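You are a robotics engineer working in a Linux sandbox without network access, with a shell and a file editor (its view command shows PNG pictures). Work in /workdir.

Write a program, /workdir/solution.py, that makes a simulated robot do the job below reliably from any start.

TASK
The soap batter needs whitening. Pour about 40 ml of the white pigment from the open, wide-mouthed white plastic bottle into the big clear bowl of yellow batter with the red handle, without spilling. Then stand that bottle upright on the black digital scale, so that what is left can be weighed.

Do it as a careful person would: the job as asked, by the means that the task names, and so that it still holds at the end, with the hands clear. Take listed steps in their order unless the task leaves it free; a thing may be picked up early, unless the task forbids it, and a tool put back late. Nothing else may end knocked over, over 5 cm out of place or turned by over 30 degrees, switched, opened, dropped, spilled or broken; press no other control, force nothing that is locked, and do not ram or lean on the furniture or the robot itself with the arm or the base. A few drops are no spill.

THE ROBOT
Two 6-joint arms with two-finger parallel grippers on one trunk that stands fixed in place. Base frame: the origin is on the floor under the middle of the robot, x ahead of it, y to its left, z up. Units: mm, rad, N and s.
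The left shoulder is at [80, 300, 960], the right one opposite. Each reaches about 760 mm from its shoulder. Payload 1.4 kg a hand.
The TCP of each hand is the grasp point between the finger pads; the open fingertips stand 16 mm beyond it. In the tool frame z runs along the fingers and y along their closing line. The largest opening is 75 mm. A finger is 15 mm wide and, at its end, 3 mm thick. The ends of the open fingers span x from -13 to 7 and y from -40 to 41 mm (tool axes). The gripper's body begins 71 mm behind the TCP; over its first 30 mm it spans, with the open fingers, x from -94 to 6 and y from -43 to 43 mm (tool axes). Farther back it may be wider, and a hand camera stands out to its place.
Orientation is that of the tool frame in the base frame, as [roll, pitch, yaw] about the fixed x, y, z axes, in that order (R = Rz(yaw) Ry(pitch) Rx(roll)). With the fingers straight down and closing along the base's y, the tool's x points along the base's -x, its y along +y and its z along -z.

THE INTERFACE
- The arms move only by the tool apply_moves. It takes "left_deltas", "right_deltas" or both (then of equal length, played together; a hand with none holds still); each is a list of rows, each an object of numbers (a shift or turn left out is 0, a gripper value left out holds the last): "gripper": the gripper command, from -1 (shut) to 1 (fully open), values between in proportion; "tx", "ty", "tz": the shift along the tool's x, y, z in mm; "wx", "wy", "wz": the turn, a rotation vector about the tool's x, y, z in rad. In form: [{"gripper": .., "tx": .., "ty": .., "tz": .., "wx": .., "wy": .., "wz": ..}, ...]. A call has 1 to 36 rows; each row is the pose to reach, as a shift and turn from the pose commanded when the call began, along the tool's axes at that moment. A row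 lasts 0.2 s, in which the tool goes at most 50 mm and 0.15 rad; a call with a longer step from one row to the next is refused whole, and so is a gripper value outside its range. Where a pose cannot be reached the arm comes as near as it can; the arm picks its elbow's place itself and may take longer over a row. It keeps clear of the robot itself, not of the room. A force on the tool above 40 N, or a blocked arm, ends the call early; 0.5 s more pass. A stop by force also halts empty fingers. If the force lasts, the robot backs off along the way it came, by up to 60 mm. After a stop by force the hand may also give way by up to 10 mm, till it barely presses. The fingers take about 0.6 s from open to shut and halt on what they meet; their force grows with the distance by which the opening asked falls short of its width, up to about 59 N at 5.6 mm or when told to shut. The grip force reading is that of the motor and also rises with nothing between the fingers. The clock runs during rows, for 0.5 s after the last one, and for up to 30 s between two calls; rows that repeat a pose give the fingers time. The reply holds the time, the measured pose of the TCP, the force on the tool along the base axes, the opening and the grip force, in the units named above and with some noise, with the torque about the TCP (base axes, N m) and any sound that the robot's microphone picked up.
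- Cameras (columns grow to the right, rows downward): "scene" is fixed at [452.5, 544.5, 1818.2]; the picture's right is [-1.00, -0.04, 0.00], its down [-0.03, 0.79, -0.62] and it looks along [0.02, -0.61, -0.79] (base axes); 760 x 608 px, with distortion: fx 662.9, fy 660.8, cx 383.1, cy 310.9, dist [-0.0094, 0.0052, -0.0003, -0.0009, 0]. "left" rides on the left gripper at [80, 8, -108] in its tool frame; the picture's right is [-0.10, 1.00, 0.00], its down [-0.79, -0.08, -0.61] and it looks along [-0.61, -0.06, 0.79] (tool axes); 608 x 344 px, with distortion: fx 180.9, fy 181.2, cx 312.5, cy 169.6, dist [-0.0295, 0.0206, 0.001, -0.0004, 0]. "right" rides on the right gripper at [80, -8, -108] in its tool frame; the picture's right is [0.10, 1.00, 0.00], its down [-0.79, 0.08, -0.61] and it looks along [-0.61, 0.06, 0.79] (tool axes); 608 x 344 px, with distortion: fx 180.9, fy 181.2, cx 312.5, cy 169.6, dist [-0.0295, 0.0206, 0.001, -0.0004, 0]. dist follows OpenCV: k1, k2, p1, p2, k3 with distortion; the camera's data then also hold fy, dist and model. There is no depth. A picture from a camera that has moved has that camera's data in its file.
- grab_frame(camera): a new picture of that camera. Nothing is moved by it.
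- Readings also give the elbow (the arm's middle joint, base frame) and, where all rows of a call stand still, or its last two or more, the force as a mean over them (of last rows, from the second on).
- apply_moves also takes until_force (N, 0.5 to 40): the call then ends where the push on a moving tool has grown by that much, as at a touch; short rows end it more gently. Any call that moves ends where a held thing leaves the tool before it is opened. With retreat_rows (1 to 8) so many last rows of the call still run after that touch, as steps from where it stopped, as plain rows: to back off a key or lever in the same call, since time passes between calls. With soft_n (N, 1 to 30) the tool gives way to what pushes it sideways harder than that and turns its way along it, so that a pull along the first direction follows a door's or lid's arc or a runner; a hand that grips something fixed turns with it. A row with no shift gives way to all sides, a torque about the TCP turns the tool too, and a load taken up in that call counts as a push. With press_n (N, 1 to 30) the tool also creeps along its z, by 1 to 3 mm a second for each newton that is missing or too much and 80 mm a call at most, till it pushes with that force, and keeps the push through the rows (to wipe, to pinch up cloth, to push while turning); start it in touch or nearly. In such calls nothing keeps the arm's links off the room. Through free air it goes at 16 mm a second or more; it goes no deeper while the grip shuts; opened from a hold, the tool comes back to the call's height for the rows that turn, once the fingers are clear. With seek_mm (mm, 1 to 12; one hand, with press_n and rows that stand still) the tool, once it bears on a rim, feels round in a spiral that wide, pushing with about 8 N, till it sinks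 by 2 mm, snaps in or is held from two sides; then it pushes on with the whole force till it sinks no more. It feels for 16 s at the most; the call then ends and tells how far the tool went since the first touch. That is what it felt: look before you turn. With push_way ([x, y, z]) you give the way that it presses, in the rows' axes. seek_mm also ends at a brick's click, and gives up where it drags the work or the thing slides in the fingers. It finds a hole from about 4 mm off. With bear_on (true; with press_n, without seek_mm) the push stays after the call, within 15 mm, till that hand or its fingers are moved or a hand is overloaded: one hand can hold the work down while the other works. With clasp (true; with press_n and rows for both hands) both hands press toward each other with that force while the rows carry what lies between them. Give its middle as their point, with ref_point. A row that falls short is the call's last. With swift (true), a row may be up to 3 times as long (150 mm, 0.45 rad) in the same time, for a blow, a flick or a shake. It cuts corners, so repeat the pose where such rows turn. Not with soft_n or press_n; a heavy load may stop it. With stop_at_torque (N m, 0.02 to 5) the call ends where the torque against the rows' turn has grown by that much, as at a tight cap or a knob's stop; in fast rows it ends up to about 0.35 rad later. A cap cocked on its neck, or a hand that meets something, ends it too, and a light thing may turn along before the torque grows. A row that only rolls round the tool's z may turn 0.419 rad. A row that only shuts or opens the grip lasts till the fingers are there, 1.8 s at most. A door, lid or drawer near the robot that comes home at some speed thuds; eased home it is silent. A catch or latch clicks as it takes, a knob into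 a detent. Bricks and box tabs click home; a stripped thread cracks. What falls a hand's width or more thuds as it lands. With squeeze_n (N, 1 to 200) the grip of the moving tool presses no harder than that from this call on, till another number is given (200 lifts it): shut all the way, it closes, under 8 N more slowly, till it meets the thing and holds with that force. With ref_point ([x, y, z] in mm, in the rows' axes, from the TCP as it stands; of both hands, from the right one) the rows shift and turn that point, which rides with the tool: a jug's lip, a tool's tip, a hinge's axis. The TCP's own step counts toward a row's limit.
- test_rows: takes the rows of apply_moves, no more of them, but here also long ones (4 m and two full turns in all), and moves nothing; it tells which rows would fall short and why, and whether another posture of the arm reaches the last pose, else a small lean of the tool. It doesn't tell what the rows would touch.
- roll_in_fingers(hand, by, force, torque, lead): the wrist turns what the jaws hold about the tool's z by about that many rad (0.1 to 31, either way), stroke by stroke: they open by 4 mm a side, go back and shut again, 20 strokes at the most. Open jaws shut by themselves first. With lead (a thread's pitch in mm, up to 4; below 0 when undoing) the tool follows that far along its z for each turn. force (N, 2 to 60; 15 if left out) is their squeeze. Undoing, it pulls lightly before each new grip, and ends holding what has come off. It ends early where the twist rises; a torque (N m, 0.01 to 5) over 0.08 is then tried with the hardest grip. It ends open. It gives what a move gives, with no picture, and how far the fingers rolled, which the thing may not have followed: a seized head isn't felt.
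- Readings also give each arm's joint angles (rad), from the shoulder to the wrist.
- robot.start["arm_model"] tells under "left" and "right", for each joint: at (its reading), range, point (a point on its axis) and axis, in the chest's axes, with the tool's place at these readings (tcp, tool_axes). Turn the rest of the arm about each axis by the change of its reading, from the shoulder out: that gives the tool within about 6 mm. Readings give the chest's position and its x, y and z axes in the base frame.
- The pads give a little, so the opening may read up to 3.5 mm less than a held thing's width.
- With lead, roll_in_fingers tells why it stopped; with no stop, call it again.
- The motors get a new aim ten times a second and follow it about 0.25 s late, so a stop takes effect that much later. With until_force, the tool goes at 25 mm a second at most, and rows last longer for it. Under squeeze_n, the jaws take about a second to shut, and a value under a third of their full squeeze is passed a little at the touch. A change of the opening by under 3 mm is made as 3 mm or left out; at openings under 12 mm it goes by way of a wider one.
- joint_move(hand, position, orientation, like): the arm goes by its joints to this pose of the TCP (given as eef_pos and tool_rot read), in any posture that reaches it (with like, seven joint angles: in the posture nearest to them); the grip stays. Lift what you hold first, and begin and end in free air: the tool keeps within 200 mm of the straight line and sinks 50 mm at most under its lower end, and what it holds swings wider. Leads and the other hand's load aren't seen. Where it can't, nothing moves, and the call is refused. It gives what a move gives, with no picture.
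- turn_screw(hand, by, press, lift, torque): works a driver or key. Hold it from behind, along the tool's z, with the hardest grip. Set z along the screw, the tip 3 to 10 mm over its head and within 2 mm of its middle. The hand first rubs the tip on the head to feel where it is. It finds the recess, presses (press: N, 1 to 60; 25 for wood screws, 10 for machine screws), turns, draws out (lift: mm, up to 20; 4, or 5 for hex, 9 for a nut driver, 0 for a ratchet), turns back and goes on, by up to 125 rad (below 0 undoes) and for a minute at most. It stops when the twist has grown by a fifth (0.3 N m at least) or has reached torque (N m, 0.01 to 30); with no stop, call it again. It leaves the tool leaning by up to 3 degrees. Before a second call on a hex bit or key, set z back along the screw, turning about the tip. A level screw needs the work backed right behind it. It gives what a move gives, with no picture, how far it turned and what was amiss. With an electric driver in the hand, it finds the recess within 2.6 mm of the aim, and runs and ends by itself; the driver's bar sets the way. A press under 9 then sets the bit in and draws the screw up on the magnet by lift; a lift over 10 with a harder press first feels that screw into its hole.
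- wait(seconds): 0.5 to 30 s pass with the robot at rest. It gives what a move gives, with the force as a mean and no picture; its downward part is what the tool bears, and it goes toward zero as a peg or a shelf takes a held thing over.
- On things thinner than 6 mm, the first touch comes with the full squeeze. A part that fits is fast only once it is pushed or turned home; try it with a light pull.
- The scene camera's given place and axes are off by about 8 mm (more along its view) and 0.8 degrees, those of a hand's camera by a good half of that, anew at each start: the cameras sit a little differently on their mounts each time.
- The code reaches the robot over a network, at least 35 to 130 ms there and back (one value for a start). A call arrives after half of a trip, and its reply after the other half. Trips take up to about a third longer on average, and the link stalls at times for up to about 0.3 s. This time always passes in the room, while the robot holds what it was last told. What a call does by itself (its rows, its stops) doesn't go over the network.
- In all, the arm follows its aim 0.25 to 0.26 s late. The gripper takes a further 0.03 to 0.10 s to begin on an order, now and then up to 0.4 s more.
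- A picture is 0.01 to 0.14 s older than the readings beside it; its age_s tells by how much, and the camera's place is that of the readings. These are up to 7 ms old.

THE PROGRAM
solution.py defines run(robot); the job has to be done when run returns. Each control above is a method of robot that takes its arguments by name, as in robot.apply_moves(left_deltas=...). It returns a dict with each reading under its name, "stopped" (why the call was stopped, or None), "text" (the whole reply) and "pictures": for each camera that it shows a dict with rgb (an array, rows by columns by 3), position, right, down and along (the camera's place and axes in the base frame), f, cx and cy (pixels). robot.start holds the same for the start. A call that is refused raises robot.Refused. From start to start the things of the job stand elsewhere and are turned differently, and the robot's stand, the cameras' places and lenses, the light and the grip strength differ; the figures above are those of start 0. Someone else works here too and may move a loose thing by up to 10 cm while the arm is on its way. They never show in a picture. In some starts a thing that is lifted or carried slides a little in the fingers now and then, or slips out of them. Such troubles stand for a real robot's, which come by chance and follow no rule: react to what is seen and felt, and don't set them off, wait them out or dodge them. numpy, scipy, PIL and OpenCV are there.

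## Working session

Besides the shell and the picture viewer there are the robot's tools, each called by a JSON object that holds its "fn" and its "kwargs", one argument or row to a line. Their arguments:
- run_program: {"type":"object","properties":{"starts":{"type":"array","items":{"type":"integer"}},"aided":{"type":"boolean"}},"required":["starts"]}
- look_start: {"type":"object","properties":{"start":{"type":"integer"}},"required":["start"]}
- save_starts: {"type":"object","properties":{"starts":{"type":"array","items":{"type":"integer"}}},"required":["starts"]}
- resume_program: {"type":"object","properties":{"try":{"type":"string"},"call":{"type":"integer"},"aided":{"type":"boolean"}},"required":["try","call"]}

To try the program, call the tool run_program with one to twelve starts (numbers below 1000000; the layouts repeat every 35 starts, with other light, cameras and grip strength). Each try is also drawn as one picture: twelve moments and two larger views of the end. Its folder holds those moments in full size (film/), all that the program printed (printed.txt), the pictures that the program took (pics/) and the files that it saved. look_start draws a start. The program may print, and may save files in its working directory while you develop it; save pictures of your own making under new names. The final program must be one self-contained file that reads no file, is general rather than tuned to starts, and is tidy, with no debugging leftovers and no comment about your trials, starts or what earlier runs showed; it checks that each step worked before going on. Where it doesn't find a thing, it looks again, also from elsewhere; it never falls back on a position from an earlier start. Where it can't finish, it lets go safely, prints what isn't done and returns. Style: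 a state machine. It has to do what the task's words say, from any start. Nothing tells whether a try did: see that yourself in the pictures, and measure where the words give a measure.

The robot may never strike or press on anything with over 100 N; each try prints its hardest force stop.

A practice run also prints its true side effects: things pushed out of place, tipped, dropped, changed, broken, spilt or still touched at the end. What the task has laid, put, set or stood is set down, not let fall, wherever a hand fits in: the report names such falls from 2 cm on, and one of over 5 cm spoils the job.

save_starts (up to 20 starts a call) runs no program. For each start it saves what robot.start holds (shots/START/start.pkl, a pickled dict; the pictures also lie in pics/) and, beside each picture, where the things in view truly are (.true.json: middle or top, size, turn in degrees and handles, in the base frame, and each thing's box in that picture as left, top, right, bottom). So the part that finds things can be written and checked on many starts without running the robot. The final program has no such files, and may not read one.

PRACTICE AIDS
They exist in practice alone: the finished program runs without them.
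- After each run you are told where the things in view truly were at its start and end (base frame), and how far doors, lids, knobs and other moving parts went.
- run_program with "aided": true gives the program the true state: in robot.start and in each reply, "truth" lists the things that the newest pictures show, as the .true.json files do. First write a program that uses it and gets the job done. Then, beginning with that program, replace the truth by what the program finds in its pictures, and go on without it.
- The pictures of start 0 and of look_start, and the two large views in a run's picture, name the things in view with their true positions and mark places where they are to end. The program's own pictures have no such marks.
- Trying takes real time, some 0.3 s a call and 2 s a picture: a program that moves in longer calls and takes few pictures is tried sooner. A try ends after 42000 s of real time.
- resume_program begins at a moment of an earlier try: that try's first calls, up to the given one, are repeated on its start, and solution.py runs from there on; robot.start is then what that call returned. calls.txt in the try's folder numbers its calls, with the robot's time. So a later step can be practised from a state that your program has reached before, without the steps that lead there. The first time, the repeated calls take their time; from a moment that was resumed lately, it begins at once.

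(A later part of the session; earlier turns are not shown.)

```bash
cd /workdir; cat dev/e4.py; cat dev/e6.py; cat cam.py; cat calfing.py; cat mont.py; cat dump.py
```

```text
def weigh(b,h,tag,n=2):
    q=b.goal[h].copy(); out=[]
    for i in range(n):
        r=[]
        for sg in (1,-1):
            dq=np.zeros(6); dq[3]=sg*0.05
            b.rows(h,[q+dq*x for x in (0.5,1,1,0.8,0.6,0.4,0.2,0,0)])
            r.append((b.aim[h]-b.q(h))[3]*1000)
            r.append(b.pose(h)[0][2])
        out.append(r)
        print('weigh',tag,np.round(r,1),round((r[0]+r[2])/2,2),b.last[h+'_moment'],b.last[h+'_wrist_force'],b.inhand(h))
def run(robot):
    try: run2(robot)
    except SystemExit: pass
def run2(robot):
    b=Bot(robot); h='left'
    B=np.array(b.truth['titanium dioxide bottle']['centre'])
    S=np.array(b.truth['digital scale pan']['top'])
    def azof(P): return np.arctan2(P[1]-300,P[0]-60)
    az=azof(B); d=np.array([np.cos(az),np.sin(az),0])
    for hh in ('left','right'):
        p,R=b.pose(hh); b.go(hh,p+[0,0,110],R)
    b.go('right',[400,-360,1090],tool(0.9,0.8))
    PIT=np.radians(25)
    Rg=tool(az,PIT)
    G=np.array([B[0],B[1],1003.])+10*d
    b.go(h,G-200*d+[0,0,60],Rg); b.show(h,'far')
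    
    b.go(h,G-100*d,Rg); b.show(h,'mid')
    b.go(h,G+3*d,Rg,v=10); b.show(h,'at')
    b.go(h,G+3*d,Rg,grip=-1,hold=5,squeeze_n=200); b.show(h,'shut')
    b.load[h]=3.4; b.com[h]=Rg.T@np.array([0,0,-55.])
    b.go(h,G+[0,0,60],Rg,v=10); b.show(h,'lift'); b.pic(h,'b5')
    weigh(b,h,'full',3)
    lip=np.array([545,-130,1125.])
    az=azof(lip+[0,60,0])
    R0=tool(az,PIT); d=np.array([np.cos(az),np.sin(az),0]); side=np.array([np.sin(az),-np.cos(az),0])
    def pose(t):
        Rt=rv(d*np.radians(t)); return lip-Rt@(np.array([0,0,50.])+25*side),Rt@R0
    b.go(h,G+[0,0,140],tool(azof(B),0.2)); b.show(h,'high')
    p,R=pose(50); b.go(h,p+[0,0,10],R,w=0.07); b.show(h,'50');b.pic(h,'c50');b.pic('right','r50')
    weigh(b,h,'50',3)
    for t in (58,61,63,65,67,69,71):
        p,R=pose(t); b.go(h,p,R,w=0.02); b.show(h,str(t));b.pic(h,f'c{t}'); 
        b.pic('right',f'r{t}')
        b.take(robot.wait(seconds=3)); b.pic('right',f'r{t}w')
    b.pic('scene','s71')
    p,R=pose(50); b.go(h,p+[0,0,10],R,w=0.07); b.show(h,'50');b.pic(h,'d50');b.pic('right','rd50')
    weigh(b,h,'50',3)
    b.go(h,G+[0,0,140],tool(azof(B),0.2),w=0.07); b.show(h,'high')
    b.go(h,G+[0,0,60],Rg,v=10); b.show(h,'lift'); b.pic(h,'d5')
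    weigh(b,h,'less',3)
    Rs=tool(azof(S),PIT); GS=np.array([S[0],S[1],1024.])
    b.go(h,GS+[0,0,25],Rs,v=20); b.show(h,'over'); b.pic(h,'d6')
    b.go(h,GS+[0,0,0],Rs,v=5); b.show(h,'down')
    for l in (2.5,1.7,0.8,0): b.load[h]=l; b.goq(h,b.goal[h]); b.show(h,'unload')
    b.go(h,GS+[0,0,0],Rs,grip=1,hold=5); b.show(h,'open'); b.pic(h,'d7'); b.pic('scene','d7s')
    pickle.dump(b.L,open('log.pkl','wb'))
def run(robot):
    try: run2(robot)
    except SystemExit: pass
def run2(robot):
    b=Bot(robot)
    for hh in ('left','right'):
        p,R=b.pose(hh); b.go(hh,p+[0,0,110],R)
    b.go('right',[380,-250,1120],tool(0.6,0.6))
    b.go('right',[400,-30,1130],tool(1.3,0.66))
    b.go('left',[430,200,1140],tool(0,0.3)); b.go('left',[430,110,1140],tool(0,0.))
    b.pic('right','g0'); b.pic('left','g0l')
    b.go('left',[430,110,1140],tool(0,0.)@rv([0,0,1.57])); b.pic('right','g1')
    b.go('left',[430,110,1140],tool(0,0.)@rv([0,0,-1.57])); b.pic('right','g2')
    b.go('left',[430,110,1140],tool(0,0.),grip=-1); b.pic('right','g3'); b.pic('left','g3l')
    b.go('left',[430,110,1140],tool(0,0.),grip=0,hold=4); b.pic('left','g4l')
    b.go('left',[430,110,1140],tool(0,0.),grip=1,hold=4)
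    b.go('right',[380,-250,1120],tool(0.6,0.6))
    B=np.array(b.truth['titanium dioxide bottle']['centre']); az=np.arctan2(B[1]-300,B[0]-60); d=np.array([np.cos(az),np.sin(az),0])
    b.go('left',B-150*d+[0,0,30],tool(az,0.6))
    b.go('left',B-20*d+[0,0,5],tool(az,0.6),v=10); b.pic('left','k0')
import numpy as np,cv2,pickle
from scipy.spatial.transform import Rotation as Rot
def load(f): return pickle.load(open(f,'rb'))
def proj(P,X):
    R=np.array([P['right'],P['down'],P['along']]); c=(X-P['position'])@R.T
    return pix(P,c)
def pix(P,c):
    x=c[...,0]/c[...,2]; y=c[...,1]/c[...,2]; k1,k2,p1,p2,k3=P['dist']; r2=x*x+y*y
    s=1+k1*r2+k2*r2*r2
    return np.stack([P['cx']+P['f']*(x*s+2*p1*x*y+p2*(r2+2*x*x)),P['cy']+P['fy']*(y*s+p1*(r2+2*y*y)+2*p2*x*y)],-1)
def pose(L,h): return np.array(L[h+'_eef_pos']),Rot.from_euler('xyz',L[h+'_tool_rot']).as_matrix()
from cam import *
import glob
from scipy.optimize import least_squares
from scipy.ndimage import map_coordinates
np.set_printoptions(precision=2,suppress=True,linewidth=200)
for f in sorted(glob.glob('runs/007_start0/[cd]*[0-9].pkl'))[::3]:
    d=load(f);p,R=pose(d['last'],'left');P=d['P'];print(R.T@(P['position']-p),(R.T@P['along'])*100,(R.T@P['right'])*100)
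def model(m,sg):
    segs=[]
    for s in (1,-1):
        o=[np.array([6,s*m[0],13]),np.array([6,s*m[1],-12]),np.array([6,s*m[2],-42])]
        i=[np.array([m[3],s*37.5,10]),np.array([m[4],s*37.5,-6]),np.array([m[5],s*37.5,-20])]
        segs+=[(o[0],o[1],[0,s,0],8),(o[1],o[2],[0,s,0],8),(i[0],i[1],[0,-s,0],6),(i[1],i[2],[0,-s,0],5)]
        segs+=[(np.array([6,s*38.3,m[6]]),np.array([6,s*39.3,m[6]]),[0,0,1],2)]
    segs+=[(np.array([m[7],sg*8,m[8]]),np.array([m[7],sg*20,m[8]]),[0,0,1],6)]
    X=[];T=[];N=[]
    for a,b,n,k in segs:
        for u in (np.arange(k)+.5)/k: X.append(a+(b-a)*u);T.append((b-a)/np.linalg.norm(b-a));N.append(n)
    return np.array(X),np.array(T),np.array(N,float)
D=[]
for h,sg in (('left',1),('right',-1)):
    for i in range(20):
        s=load(f'shots/{i}/start.pkl'); p,R=pose(s,h); P=s['pictures'][h]
        g=cv2.GaussianBlur(np.log(P['rgb'].astype(np.float32).mean(2)+10),(0,0),0.8)
        D.append(dict(P=P,g=g,sg=sg,A=np.array([P['right'],P['down'],P['along']])@R,c=np.array([80,8*sg,-108.]),o=np.zeros(6)))
def pr(d,o,X): return pix(d['P'],(X-d['c']-o[:3])@(d['A']@Rot.from_rotvec(o[3:]/100).as_matrix()).T)
def geom(d,o,m):
    X,T,N=model(m,d['sg']); u=pr(d,o,X); t=pr(d,o,X+T)-u; n=np.c_[-t[:,1],t[:,0]]; n/=np.linalg.norm(n,axis=1)[:,None]
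    n*=np.sign((n*(pr(d,o,X+N)-u)).sum(1))[:,None]; return X,u,n
def samp(g,u): return map_coordinates(g,[u[...,1],u[...,0]],order=1,mode='nearest')
m=np.array([41,46.5,60,-10,-26,-42,16,-5,-57.])
for d in D:
    X,u,n=geom(d,d['o'],m)
    G=np.stack(np.meshgrid(*[np.arange(-12,12.1,1.5)]*3),-1).reshape(-1,1,3)
    U=pix(d['P'],(X-d['c']-G)@d['A'].T)
    sc=np.clip(samp(d['g'],U+2*n)-samp(d['g'],U-2*n),-.6,.6).mean(1)
    d['o'][:3]=G[sc.argmax(),0]
for it in range(5):
    for d in D:
        X,u,n=geom(d,d['o'],m); k=np.arange(-4,4.01,0.1)[:,None,None]
        r=samp(d['g'],u+(k+.5)*n)-samp(d['g'],u+(k-.5)*n)
        r=np.exp(samp(d['g'],u+(k+.5)*n))-np.exp(samp(d['g'],u+(k-.5)*n))
        d['e']=u+k[r.argmax(0),0]*n; d['n']=n; d['w']=(r.max(0)>8)*1.
    def res(x):
        m=x[:9]; R=[(m[7]+5)/10]
        for j,d in enumerate(D):
            o=x[9+6*j:15+6*j]; X=model(m,d['sg'])[0]
            R+=[((pr(d,o,X)-d['e'])*d['n']).sum(1)*d['w']/0.4,o[:3]/4,o[3:]/0.6]
        return np.hstack(R)
    from scipy.sparse import lil_matrix
    n=len(X)+6; S=lil_matrix((1+n*len(D),9+6*len(D))); S[:,:9]=1
    for j in range(len(D)): S[1+n*j:1+n*j+n,9+6*j:15+6*j]=1
    r=least_squares(res,np.r_[m,np.hstack([d['o'] for d in D])],jac_sparsity=S,loss='soft_l1',max_nfev=15,x_scale='jac')
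    m=r.x[:9]
    for j,d in enumerate(D): d['o']=r.x[9+6*j:15+6*j]
    print(m,np.median(np.abs(r.fun))*0.4)
O=np.array([d['o'] for d in D]); print(O[:20].mean(0),O[20:].mean(0),O.std(0),np.abs(O).max(0)); print(O[0])
ims=[]
for d in D[:3]+D[20:23]:
    im=cv2.resize(d['P']['rgb'][:,:,::-1],None,fx=2,fy=2,interpolation=cv2.INTER_CUBIC)
    for u in geom(d,d['o'],m)[1]: cv2.circle(im,tuple(np.round((u*2+.5)*8).astype(int)),8,(0,0,255),-1,cv2.LINE_AA,3)
    ims.append(im[260:600,300:900])
cv2.imwrite('pics/m.png',np.vstack([np.hstack(ims[:3]),np.hstack(ims[3:])]))
import sys,cv2,numpy as np,pickle
# usage: mont.py out cols scale files...
out,cols,sc=sys.argv[1],int(sys.argv[2]),float(sys.argv[3]); ims=[]
for f in sys.argv[4:]:
    im=pickle.load(open(f,'rb'))['P']['rgb'][:,:,::-1].copy() if f.endswith('pkl') else cv2.imread(f)
    if im.shape[0]==344: im=im[::-1,::-1].copy()
    im=cv2.resize(im,None,fx=sc,fy=sc,interpolation=cv2.INTER_CUBIC if sc>1 else cv2.INTER_AREA)
    cv2.putText(im,'/'.join(f.replace('pics/','').split('/')[-2:]),(5,18),0,0.55,(0,0,255),1,cv2.LINE_AA); ims.append(im)
H=max(i.shape[0] for i in ims);W=max(i.shape[1] for i in ims)
ims=[cv2.copyMakeBorder(i,0,H-i.shape[0],0,W-i.shape[1],0) for i in ims]
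while len(ims)%cols: ims.append(ims[0]*0)
cv2.imwrite(out,np.vstack([np.hstack(ims[i:i+cols]) for i in range(0,len(ims),cols)]))
import pickle,json,sys,glob,os
for d in sorted(glob.glob('shots/*'),key=lambda s:int(s.split('/')[1])):
    s=pickle.load(open(d+'/start.pkl','rb'))
    t=json.load(open(d+'/pics/000_scene.true.json'))
    o=[]
    for th in t['things']:
        n=th['name']
        if 'tare' in n: continue
        o.append(f"{n[-6:]} {th.get('centre',th.get('top'))} y{th.get('yaw')}" + (f" s{th['size']}" if 'bottle' in n else ''))
    print(d.split('/')[1],' | '.join(o))
    p=s['pictures']['scene']
    print('    cam',p['position'],p['along'],p['f'],s['left_eef_pos'],s['right_eef_pos'],s['chest position'])
```

```bash
cd /workdir; python3 dump.py; python3 mont.py pics/a.png 3 0.85 shots/{0,1,2,3,4,5}/pics/000_scene.png; cat shots/0/pics/000_scene.true.json | head -c 2500
```

```text
0 bottle [618.0, 43.0, 975.0] y89.0 s[69.0, 69.0, 150.0] | r bowl [556.0, -149.0, 965.0] y-174.0 | le pan [618.0, 180.0, 918.0] y-90.0 |  scale [600.0, 180.0, 909.0] y-90.0 | le cap [600.0, -450.0, 926.0] y-90.0
    cam [ 452.5  544.5 1818.2] [ 0.0231 -0.6147 -0.7884] 662.9 [307.0, 302.2, 885.3] [306.7, -297.7, 884.6] [-0.0, 0.1, 959.9]
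1 bottle [550.0, -10.0, 975.0] y-90.0 s[69.0, 69.0, 150.0] | r bowl [535.0, -229.0, 965.0] y158.0 | le pan [568.0, 130.0, 918.0] y-90.0 |  scale [550.0, 130.0, 909.0] y-90.0 | le cap [550.0, -500.0, 926.0] y-90.0
    cam [1235.8 -212.3 1620.8] [-0.8266  0.1073 -0.5524] 808.1 [305.5, 300.4, 1032.2] [236.5, -463.4, 1034.1] [0.1, 0.1, 960.1]
2 bottle [470.0, 35.0, 975.0] y59.0 s[69.0, 69.0, 150.0] | r bowl [581.0, -203.0, 965.0] y-70.0 | le pan [568.0, 180.0, 918.0] y-90.0 |  scale [550.0, 180.0, 909.0] y-90.0 | le cap [550.0, -450.0, 926.0] y-90.0
    cam [ 907.5 -592.8 1769.5] [-0.4129  0.4944 -0.7649] 659.9 [305.4, 300.0, 1032.2] [236.2, -462.3, 1034.0] [-0.0, 0.1, 959.9]
3 bottle [689.0, -103.0, 975.0] y86.0 s[69.0, 69.0, 150.0] | r bowl [715.0, -299.0, 965.0] y92.0 | le pan [618.0, 80.0, 918.0] y-90.0 |  scale [600.0, 80.0, 909.0] y-90.0 | le cap [600.0, -550.0, 926.0] y-90.0
    cam [ 178.1  584.1 2196.1] [ 0.2549 -0.5485 -0.7964] 811.3 [305.2, 301.5, 884.7] [306.4, -300.1, 884.6] [0.0, -0.0, 959.9]
4 bottle [550.0, -60.0, 975.0] y-90.0 s[69.0, 69.0, 150.0] | r bowl [602.0, -313.0, 965.0] y108.0 | le pan [568.0, 80.0, 918.0] y-90.0 | le cap [550.0, -550.0, 926.0] y-90.0 |  scale [550.0, 80.0, 909.0] y-90.0
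    cam [ 521.3 -667.2 1874.5] [ 0.025   0.5219 -0.8527] 703.3 [306.2, 300.0, 1033.2] [237.2, -463.3, 1034.8] [-0.1, -0.1, 960.1]
5 bottle [600.0, -10.0, 975.0] y-90.0 s[69.0, 69.0, 150.0] | r bowl [637.0, -221.0, 965.0] y0.0 | le pan [618.0, 130.0, 918.0] y-90.0 |  scale [600.0, 130.0, 909.0] y-90.0 | le cap [600.0, -500.0, 926.0] y-90.0
    cam [ -20.9  776.8 1921.7] [ 0.3838 -0.6288 -0.6762] 724.7 [307.1, 298.0, 885.1] [307.4, -302.1, 884.5] [0.1, -0.1, 959.9]
6 bottle [600.0, 140.0, 975.0] y-90.0 s[69.0, 69.0, 150.0] | r bowl [627.0, -112.0, 965.0] y166.0 | le pan [618.0, 280.0, 918.0] y-90.0 |  scale [600.0, 280.0, 909.0] y-90.0 | le cap [600.0, -350.0, 926.0] y-90.0
    cam [ -30.5  726.  2013.4] [ 0.4053 -0.5382 -0.739 ] 794.0 [308.3, 302.7, 884.5] [306.3, -302.4, 884.2] [0.1, 0.1, 959.8]
7 bottle [707.0, 19.0, 975.0] y-129.0 s[69.0, 69.0, 150.0] | r bowl [616.0, -209.0, 965.0] y-162.0 | le pan [618.0, 180.0, 918.0] y-90.0 |  scale [600.0, 180.0, 909.0] y-90.0 | le cap [600.0, -450.0, 926.0] y-90.0
    cam [1025.9  218.  1876.3] [-0.5134 -0.3294 -0.7924] 742.9 [306.4, 301.3, 885.1] [306.4, -302.4, 884.4] [-0.0, -0.1, 960.0]
8 bottle [550.0, -60.0, 975.0] y-90.0 s[69.0, 69.0, 150.0] | r bowl [616.0, -313.0, 965.0] y-179.0 | le pan [568.0, 80.0, 918.0] y-90.0 | le cap [550.0, -550.0, 926.0] y-90.0 |  scale [550.0, 80.0, 909.0] y-90.0
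    cam [1144.8 -528.2 1618.6] [-0.7032  0.35   -0.6189] 706.3 [303.2, 301.3, 1031.5] [237.5, -462.6, 1034.3] [-0.0, -0.1, 959.9]
9 bottle [600.0, 40.0, 975.0] y-90.0 s[69.0, 69.0, 150.0] | r bowl [710.0, -183.0, 965.0] y95.0 | le pan [618.0, 180.0, 918.0] y-90.0 |  scale [600.0, 180.0, 909.0] y-90.0 | le cap [600.0, -450.0, 926.0] y-90.0
    cam [ 139.4 -547.  1750.5] [ 0.4289  0.4723 -0.77  ] 626.2 [306.2, 302.5, 885.1] [306.2, -300.6, 884.8] [-0.0, -0.1, 960.0]
10 bottle [550.0, -10.0, 975.0] y-90.0 s[69.0, 69.0, 150.0] | r bowl [529.0, -200.0, 965.0] y-176.0 | le pan [568.0, 130.0, 918.0] y-90.0 |  scale [550.0, 130.0, 909.0] y-90.0 | le cap [550.0, -500.0, 926.0] y-90.0
    cam [-119.8 -639.2 2092.6] [ 0.4111  0.407  -0.8156] 811.3 [305.8, 300.2, 1033.7] [237.4, -463.9, 1034.7] [0.2, 0.1, 960.0]
11 bottle [550.0, -60.0, 975.0] y-90.0 s[69.0, 69.0, 150.0] | r bowl [552.0, -313.0, 965.0] y-173.0 | le pan [568.0, 80.0, 918.0] y-90.0 | le cap [550.0, -550.0, 926.0] y-90.0 |  scale [550.0, 80.0, 909.0] y-90.0
    cam [ 209.   396.9 1866.3] [ 0.2647 -0.5716 -0.7767] 686.9 [305.2, 300.2, 1032.9] [237.0, -462.6, 1034.7] [0.0, 0.0, 960.2]
12 bottle [600.0, -10.0, 975.0] y-90.0 s[69.0, 69.0, 150.0] | r bowl [630.0, -225.0, 965.0] y0.0 | le pan [618.0, 130.0, 918.0] y-90.0 |  scale [600.0, 130.0, 909.0] y-90.0 | le cap [600.0, -500.0, 926.0] y-90.0
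    cam [ 108.2  662.8 2097. ] [ 0.2824 -0.5308 -0.799 ] 723.2 [305.3, 302.4, 885.3] [306.4, -302.3, 884.5] [-0.0, -0.0, 960.0]
13 bottle [441.0, -8.0, 975.0] y-2.0 s[69.0, 69.0, 150.0] | r bowl [605.0, -242.0, 965.0] y76.0 | le pan [568.0, 130.0, 918.0] y-90.0 |  scale [550.0, 130.0, 909.0] y-90.0 | le cap [550.0, -500.0, 926.0] y-90.0
    cam [  15.1 -598.4 1730. ] [ 0.4686  0.4628 -0.7525] 611.3 [305.5, 300.6, 1033.2] [238.2, -460.4, 1034.5] [0.2, 0.1, 960.0]
14 bottle [600.0, -60.0, 975.0] y-90.0 s[69.0, 69.0, 150.0] | r bowl [681.0, -291.0, 965.0] y107.0 | le pan [618.0, 80.0, 918.0] y-90.0 |  scale [600.0, 80.0, 909.0] y-90.0 | le cap [600.0, -550.0, 926.0] y-90.0
    cam [1007.1 -719.2 1712.7] [-0.4504  0.5314 -0.7175] 655.9 [306.1, 300.8, 885.3] [308.0, -302.7, 884.8] [-0.0, -0.0, 960.0]
15 bottle [600.0, -10.0, 975.0] y-90.0 s[69.0, 69.0, 150.0] | r bowl [637.0, -247.0, 965.0] y5.0 | le pan [618.0, 130.0, 918.0] y-90.0 |  scale [600.0, 130.0, 909.0] y-90.0 | le cap [600.0, -500.0, 926.0] y-90.0
    cam [ 356.6  698.8 1647.4] [ 0.1758 -0.8029 -0.5697] 675.0 [302.8, 297.9, 891.5] [306.3, -302.9, 884.6] [-0.0, -0.0, 959.9]
16 bottle [550.0, 90.0, 975.0] y-90.0 s[69.0, 69.0, 150.0] | r bowl [606.0, -191.0, 965.0] y-19.0 | le pan [568.0, 230.0, 918.0] y-90.0 |  scale [550.0, 230.0, 909.0] y-90.0 | le cap [550.0, -400.0, 926.0] y-90.0
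    cam [ 141.9 -627.5 1789.6] [ 0.3567  0.4933 -0.7934] 560.1 [305.9, 301.7, 1032.9] [238.1, -461.6, 1034.3] [-0.0, -0.1, 960.0]
17 bottle [472.0, 33.0, 975.0] y-33.0 s[69.0, 69.0, 150.0] | r bowl [617.0, -193.0, 965.0] y-87.0 | le pan [568.0, 180.0, 918.0] y-90.0 |  scale [550.0, 180.0, 909.0] y-90.0 | le cap [550.0, -450.0, 926.0] y-90.0
    cam [ 552.9  486.9 1849.6] [-0.0999 -0.5592 -0.823 ] 650.9 [303.2, 300.7, 1032.9] [236.7, -462.9, 1034.6] [-0.0, 0.1, 959.9]
18 bottle [550.0, 90.0, 975.0] y-90.0 s[69.0, 69.0, 150.0] | r bowl [649.0, -119.0, 965.0] y95.0 | le pan [568.0, 230.0, 918.0] y-90.0 |  scale [550.0, 230.0, 909.0] y-90.0 | le cap [550.0, -400.0, 926.0] y-90.0
    cam [ 646.4  483.5 1866.2] [-0.1415 -0.5082 -0.8495] 685.7 [305.2, 297.6, 1032.9] [236.4, -463.6, 1034.6] [-0.1, -0.1, 960.1]
19 bottle [550.0, -10.0, 975.0] y-90.0 s[69.0, 69.0, 150.0] | r bowl [611.0, -213.0, 965.0] y86.0 | le pan [568.0, 130.0, 918.0] y-90.0 |  scale [550.0, 130.0, 909.0] y-90.0 | le cap [550.0, -500.0, 926.0] y-90.0
    cam [  52.8 -759.2 2114.5] [ 0.3159  0.4624 -0.8285] 811.3 [305.6, 300.3, 1033.4] [237.3, -462.8, 1034.9] [-0.1, -0.0, 960.1]
{"time_s": 0.0, "things": [{"name": "titanium dioxide bottle", "centre": [618.0, 43.0, 975.0], "size": [69.0, 69.0, 150.0], "yaw": 89.0, "tilt": 0, "foot_top_z": [900.0, 1050.0], "box": [260, 331, 316, 418]}, {"name": "batter bowl", "centre": [556.0, -149.0, 965.0], "size": [287.0, 237.0, 130.0], "yaw": -174.0, "tilt": 0, "foot_top_z": [900.0, 1030.0], "box": [249, 203, 430, 345]}, {"name": "digital scale pan", "top": [618.0, 180.0, 918.0], "size": [146.0, 140.0], "yaw": -90.0}, {"name": "digital scale tare button", "centre": [514.0, 125.0, 919.0], "handles": [[514.0, 125.0, 921.0]], "moves": "slides", "axis": [0.0, 0.0, -1.0], "now": -0.0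, "shut_open": [0.0, 2.0], "box": [349, 439, 362, 450]}, {"name": "digital scale", "centre": [600.0, 180.0, 909.0], "size": [170.0, 220.0, 18.0], "yaw": -90.0, "tilt": 0, "foot_top_z": [900.0, 918.0], "box": [207, 422, 372, 541]}, {"name": "nozzle cap", "centre": [600.0, -450.0, 926.0], "size": [61.0, 61.0, 52.0], "yaw": -90.0, "tilt": 0, "foot_top_z": [900.0, 952.0], "box": [317, 166, 348, 198]}]}
```

View /workdir/pics/a.png

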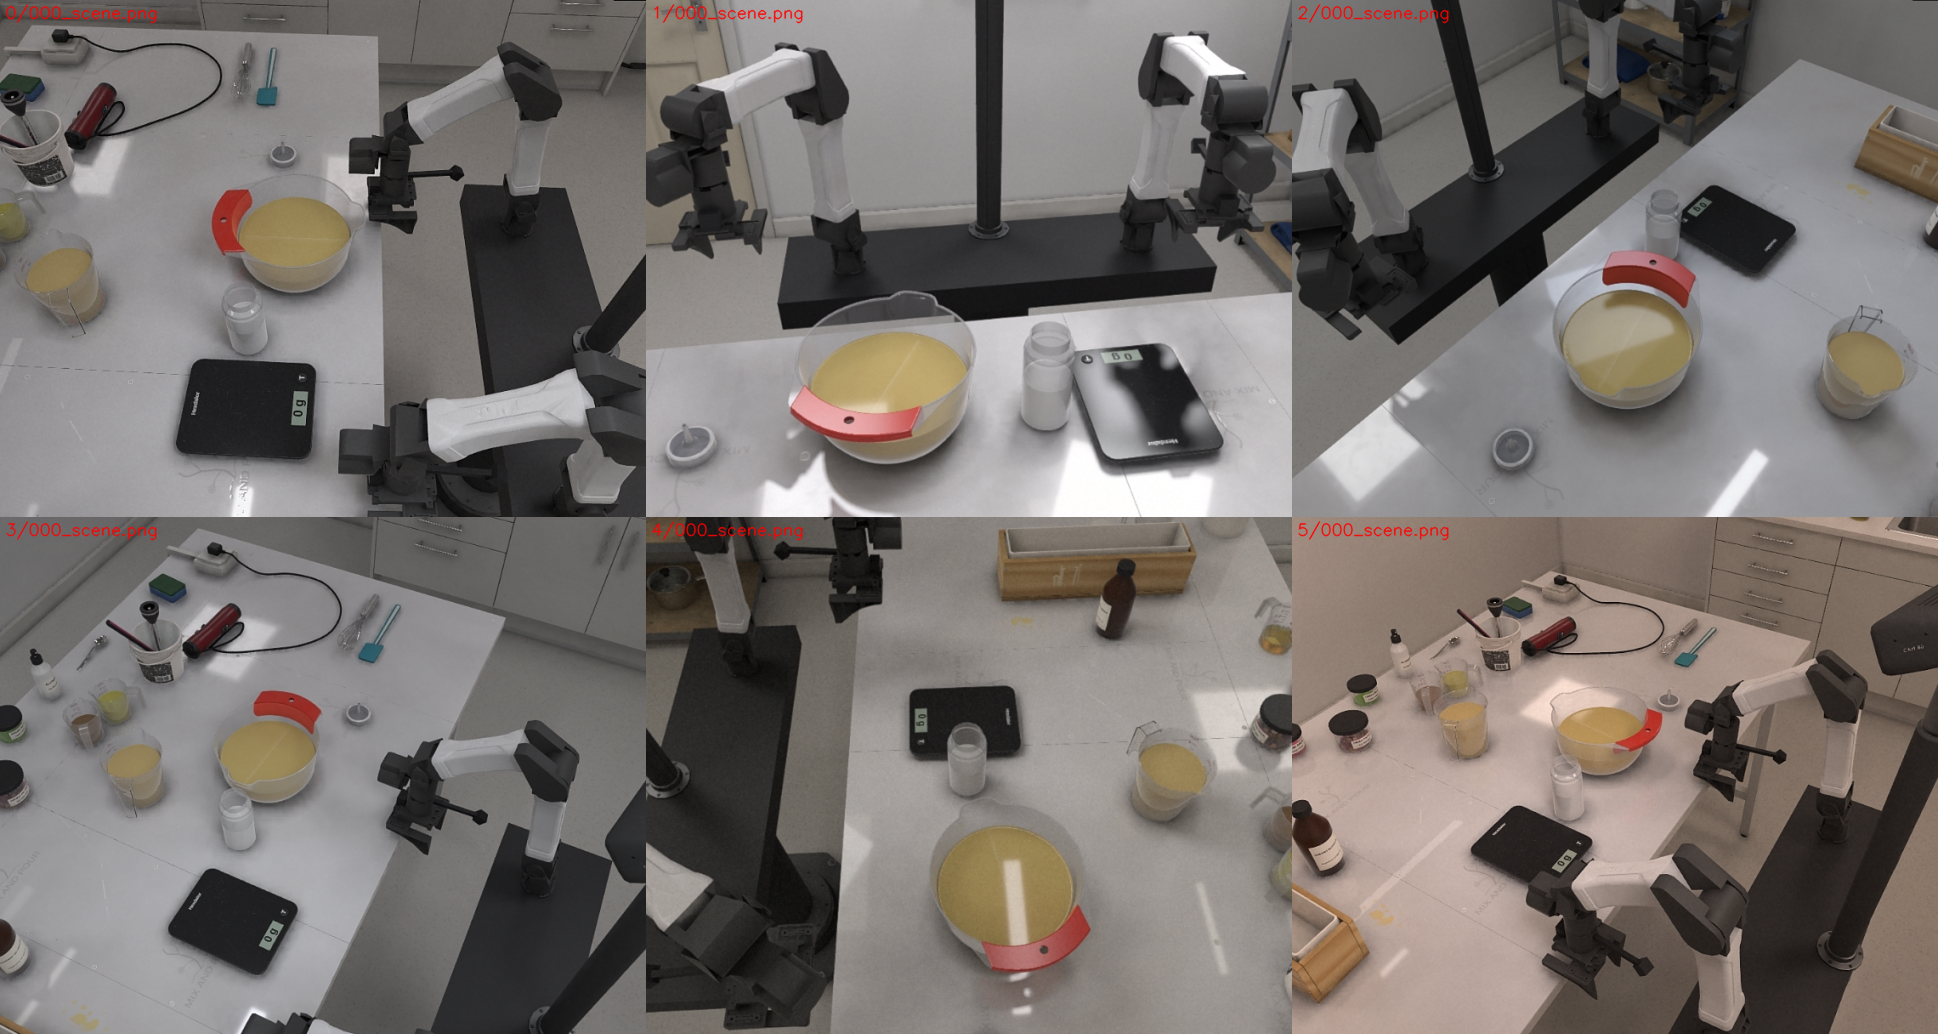

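```bash
cd /workdir; ls runs/007_start0 runs/005_start0 runs/004_start0; python3 mont.py pics/a.png 3 1.05 runs/007_start0/{b5,c50,c63,c69,c71,d50,d5,d6,d7,r69w,r71,r71w}.pkl
```

```text
runs/004_start0:
c0.pkl
c30.pkl
c50.pkl
c58.pkl
c58w.pkl
c61.pkl
c61w.pkl
c64.pkl
c64w.pkl
c67.pkl
c67w.pkl
c70.pkl
c70w.pkl
c73.pkl
c73w.pkl
calls.txt
d0.pkl
d50.pkl
d7.pkl
d7s.pkl
film
film.png
pics
printed.txt
s58.pkl
s61.pkl
s64.pkl
s67.pkl
s70.pkl
s73.pkl
sd0.pkl
solution.py

runs/005_start0:
b5.pkl
calls.txt
film
film.png
pics
printed.txt
solution.py

runs/007_start0:
b5.pkl
c50.pkl
c58.pkl
c61.pkl
c63.pkl
c65.pkl
c67.pkl
c69.pkl
c71.pkl
calls.txt
d5.pkl
d50.pkl
d6.pkl
d7.pkl
d7s.pkl
film
film.png
log.pkl
pics
printed.txt
r50.pkl
r58.pkl
r58w.pkl
r61.pkl
r61w.pkl
r63.pkl
r63w.pkl
r65.pkl
r65w.pkl
r67.pkl
r67w.pkl
r69.pkl
r69w.pkl
r71.pkl
r71w.pkl
rd50.pkl
s71.pkl
solution.py
```

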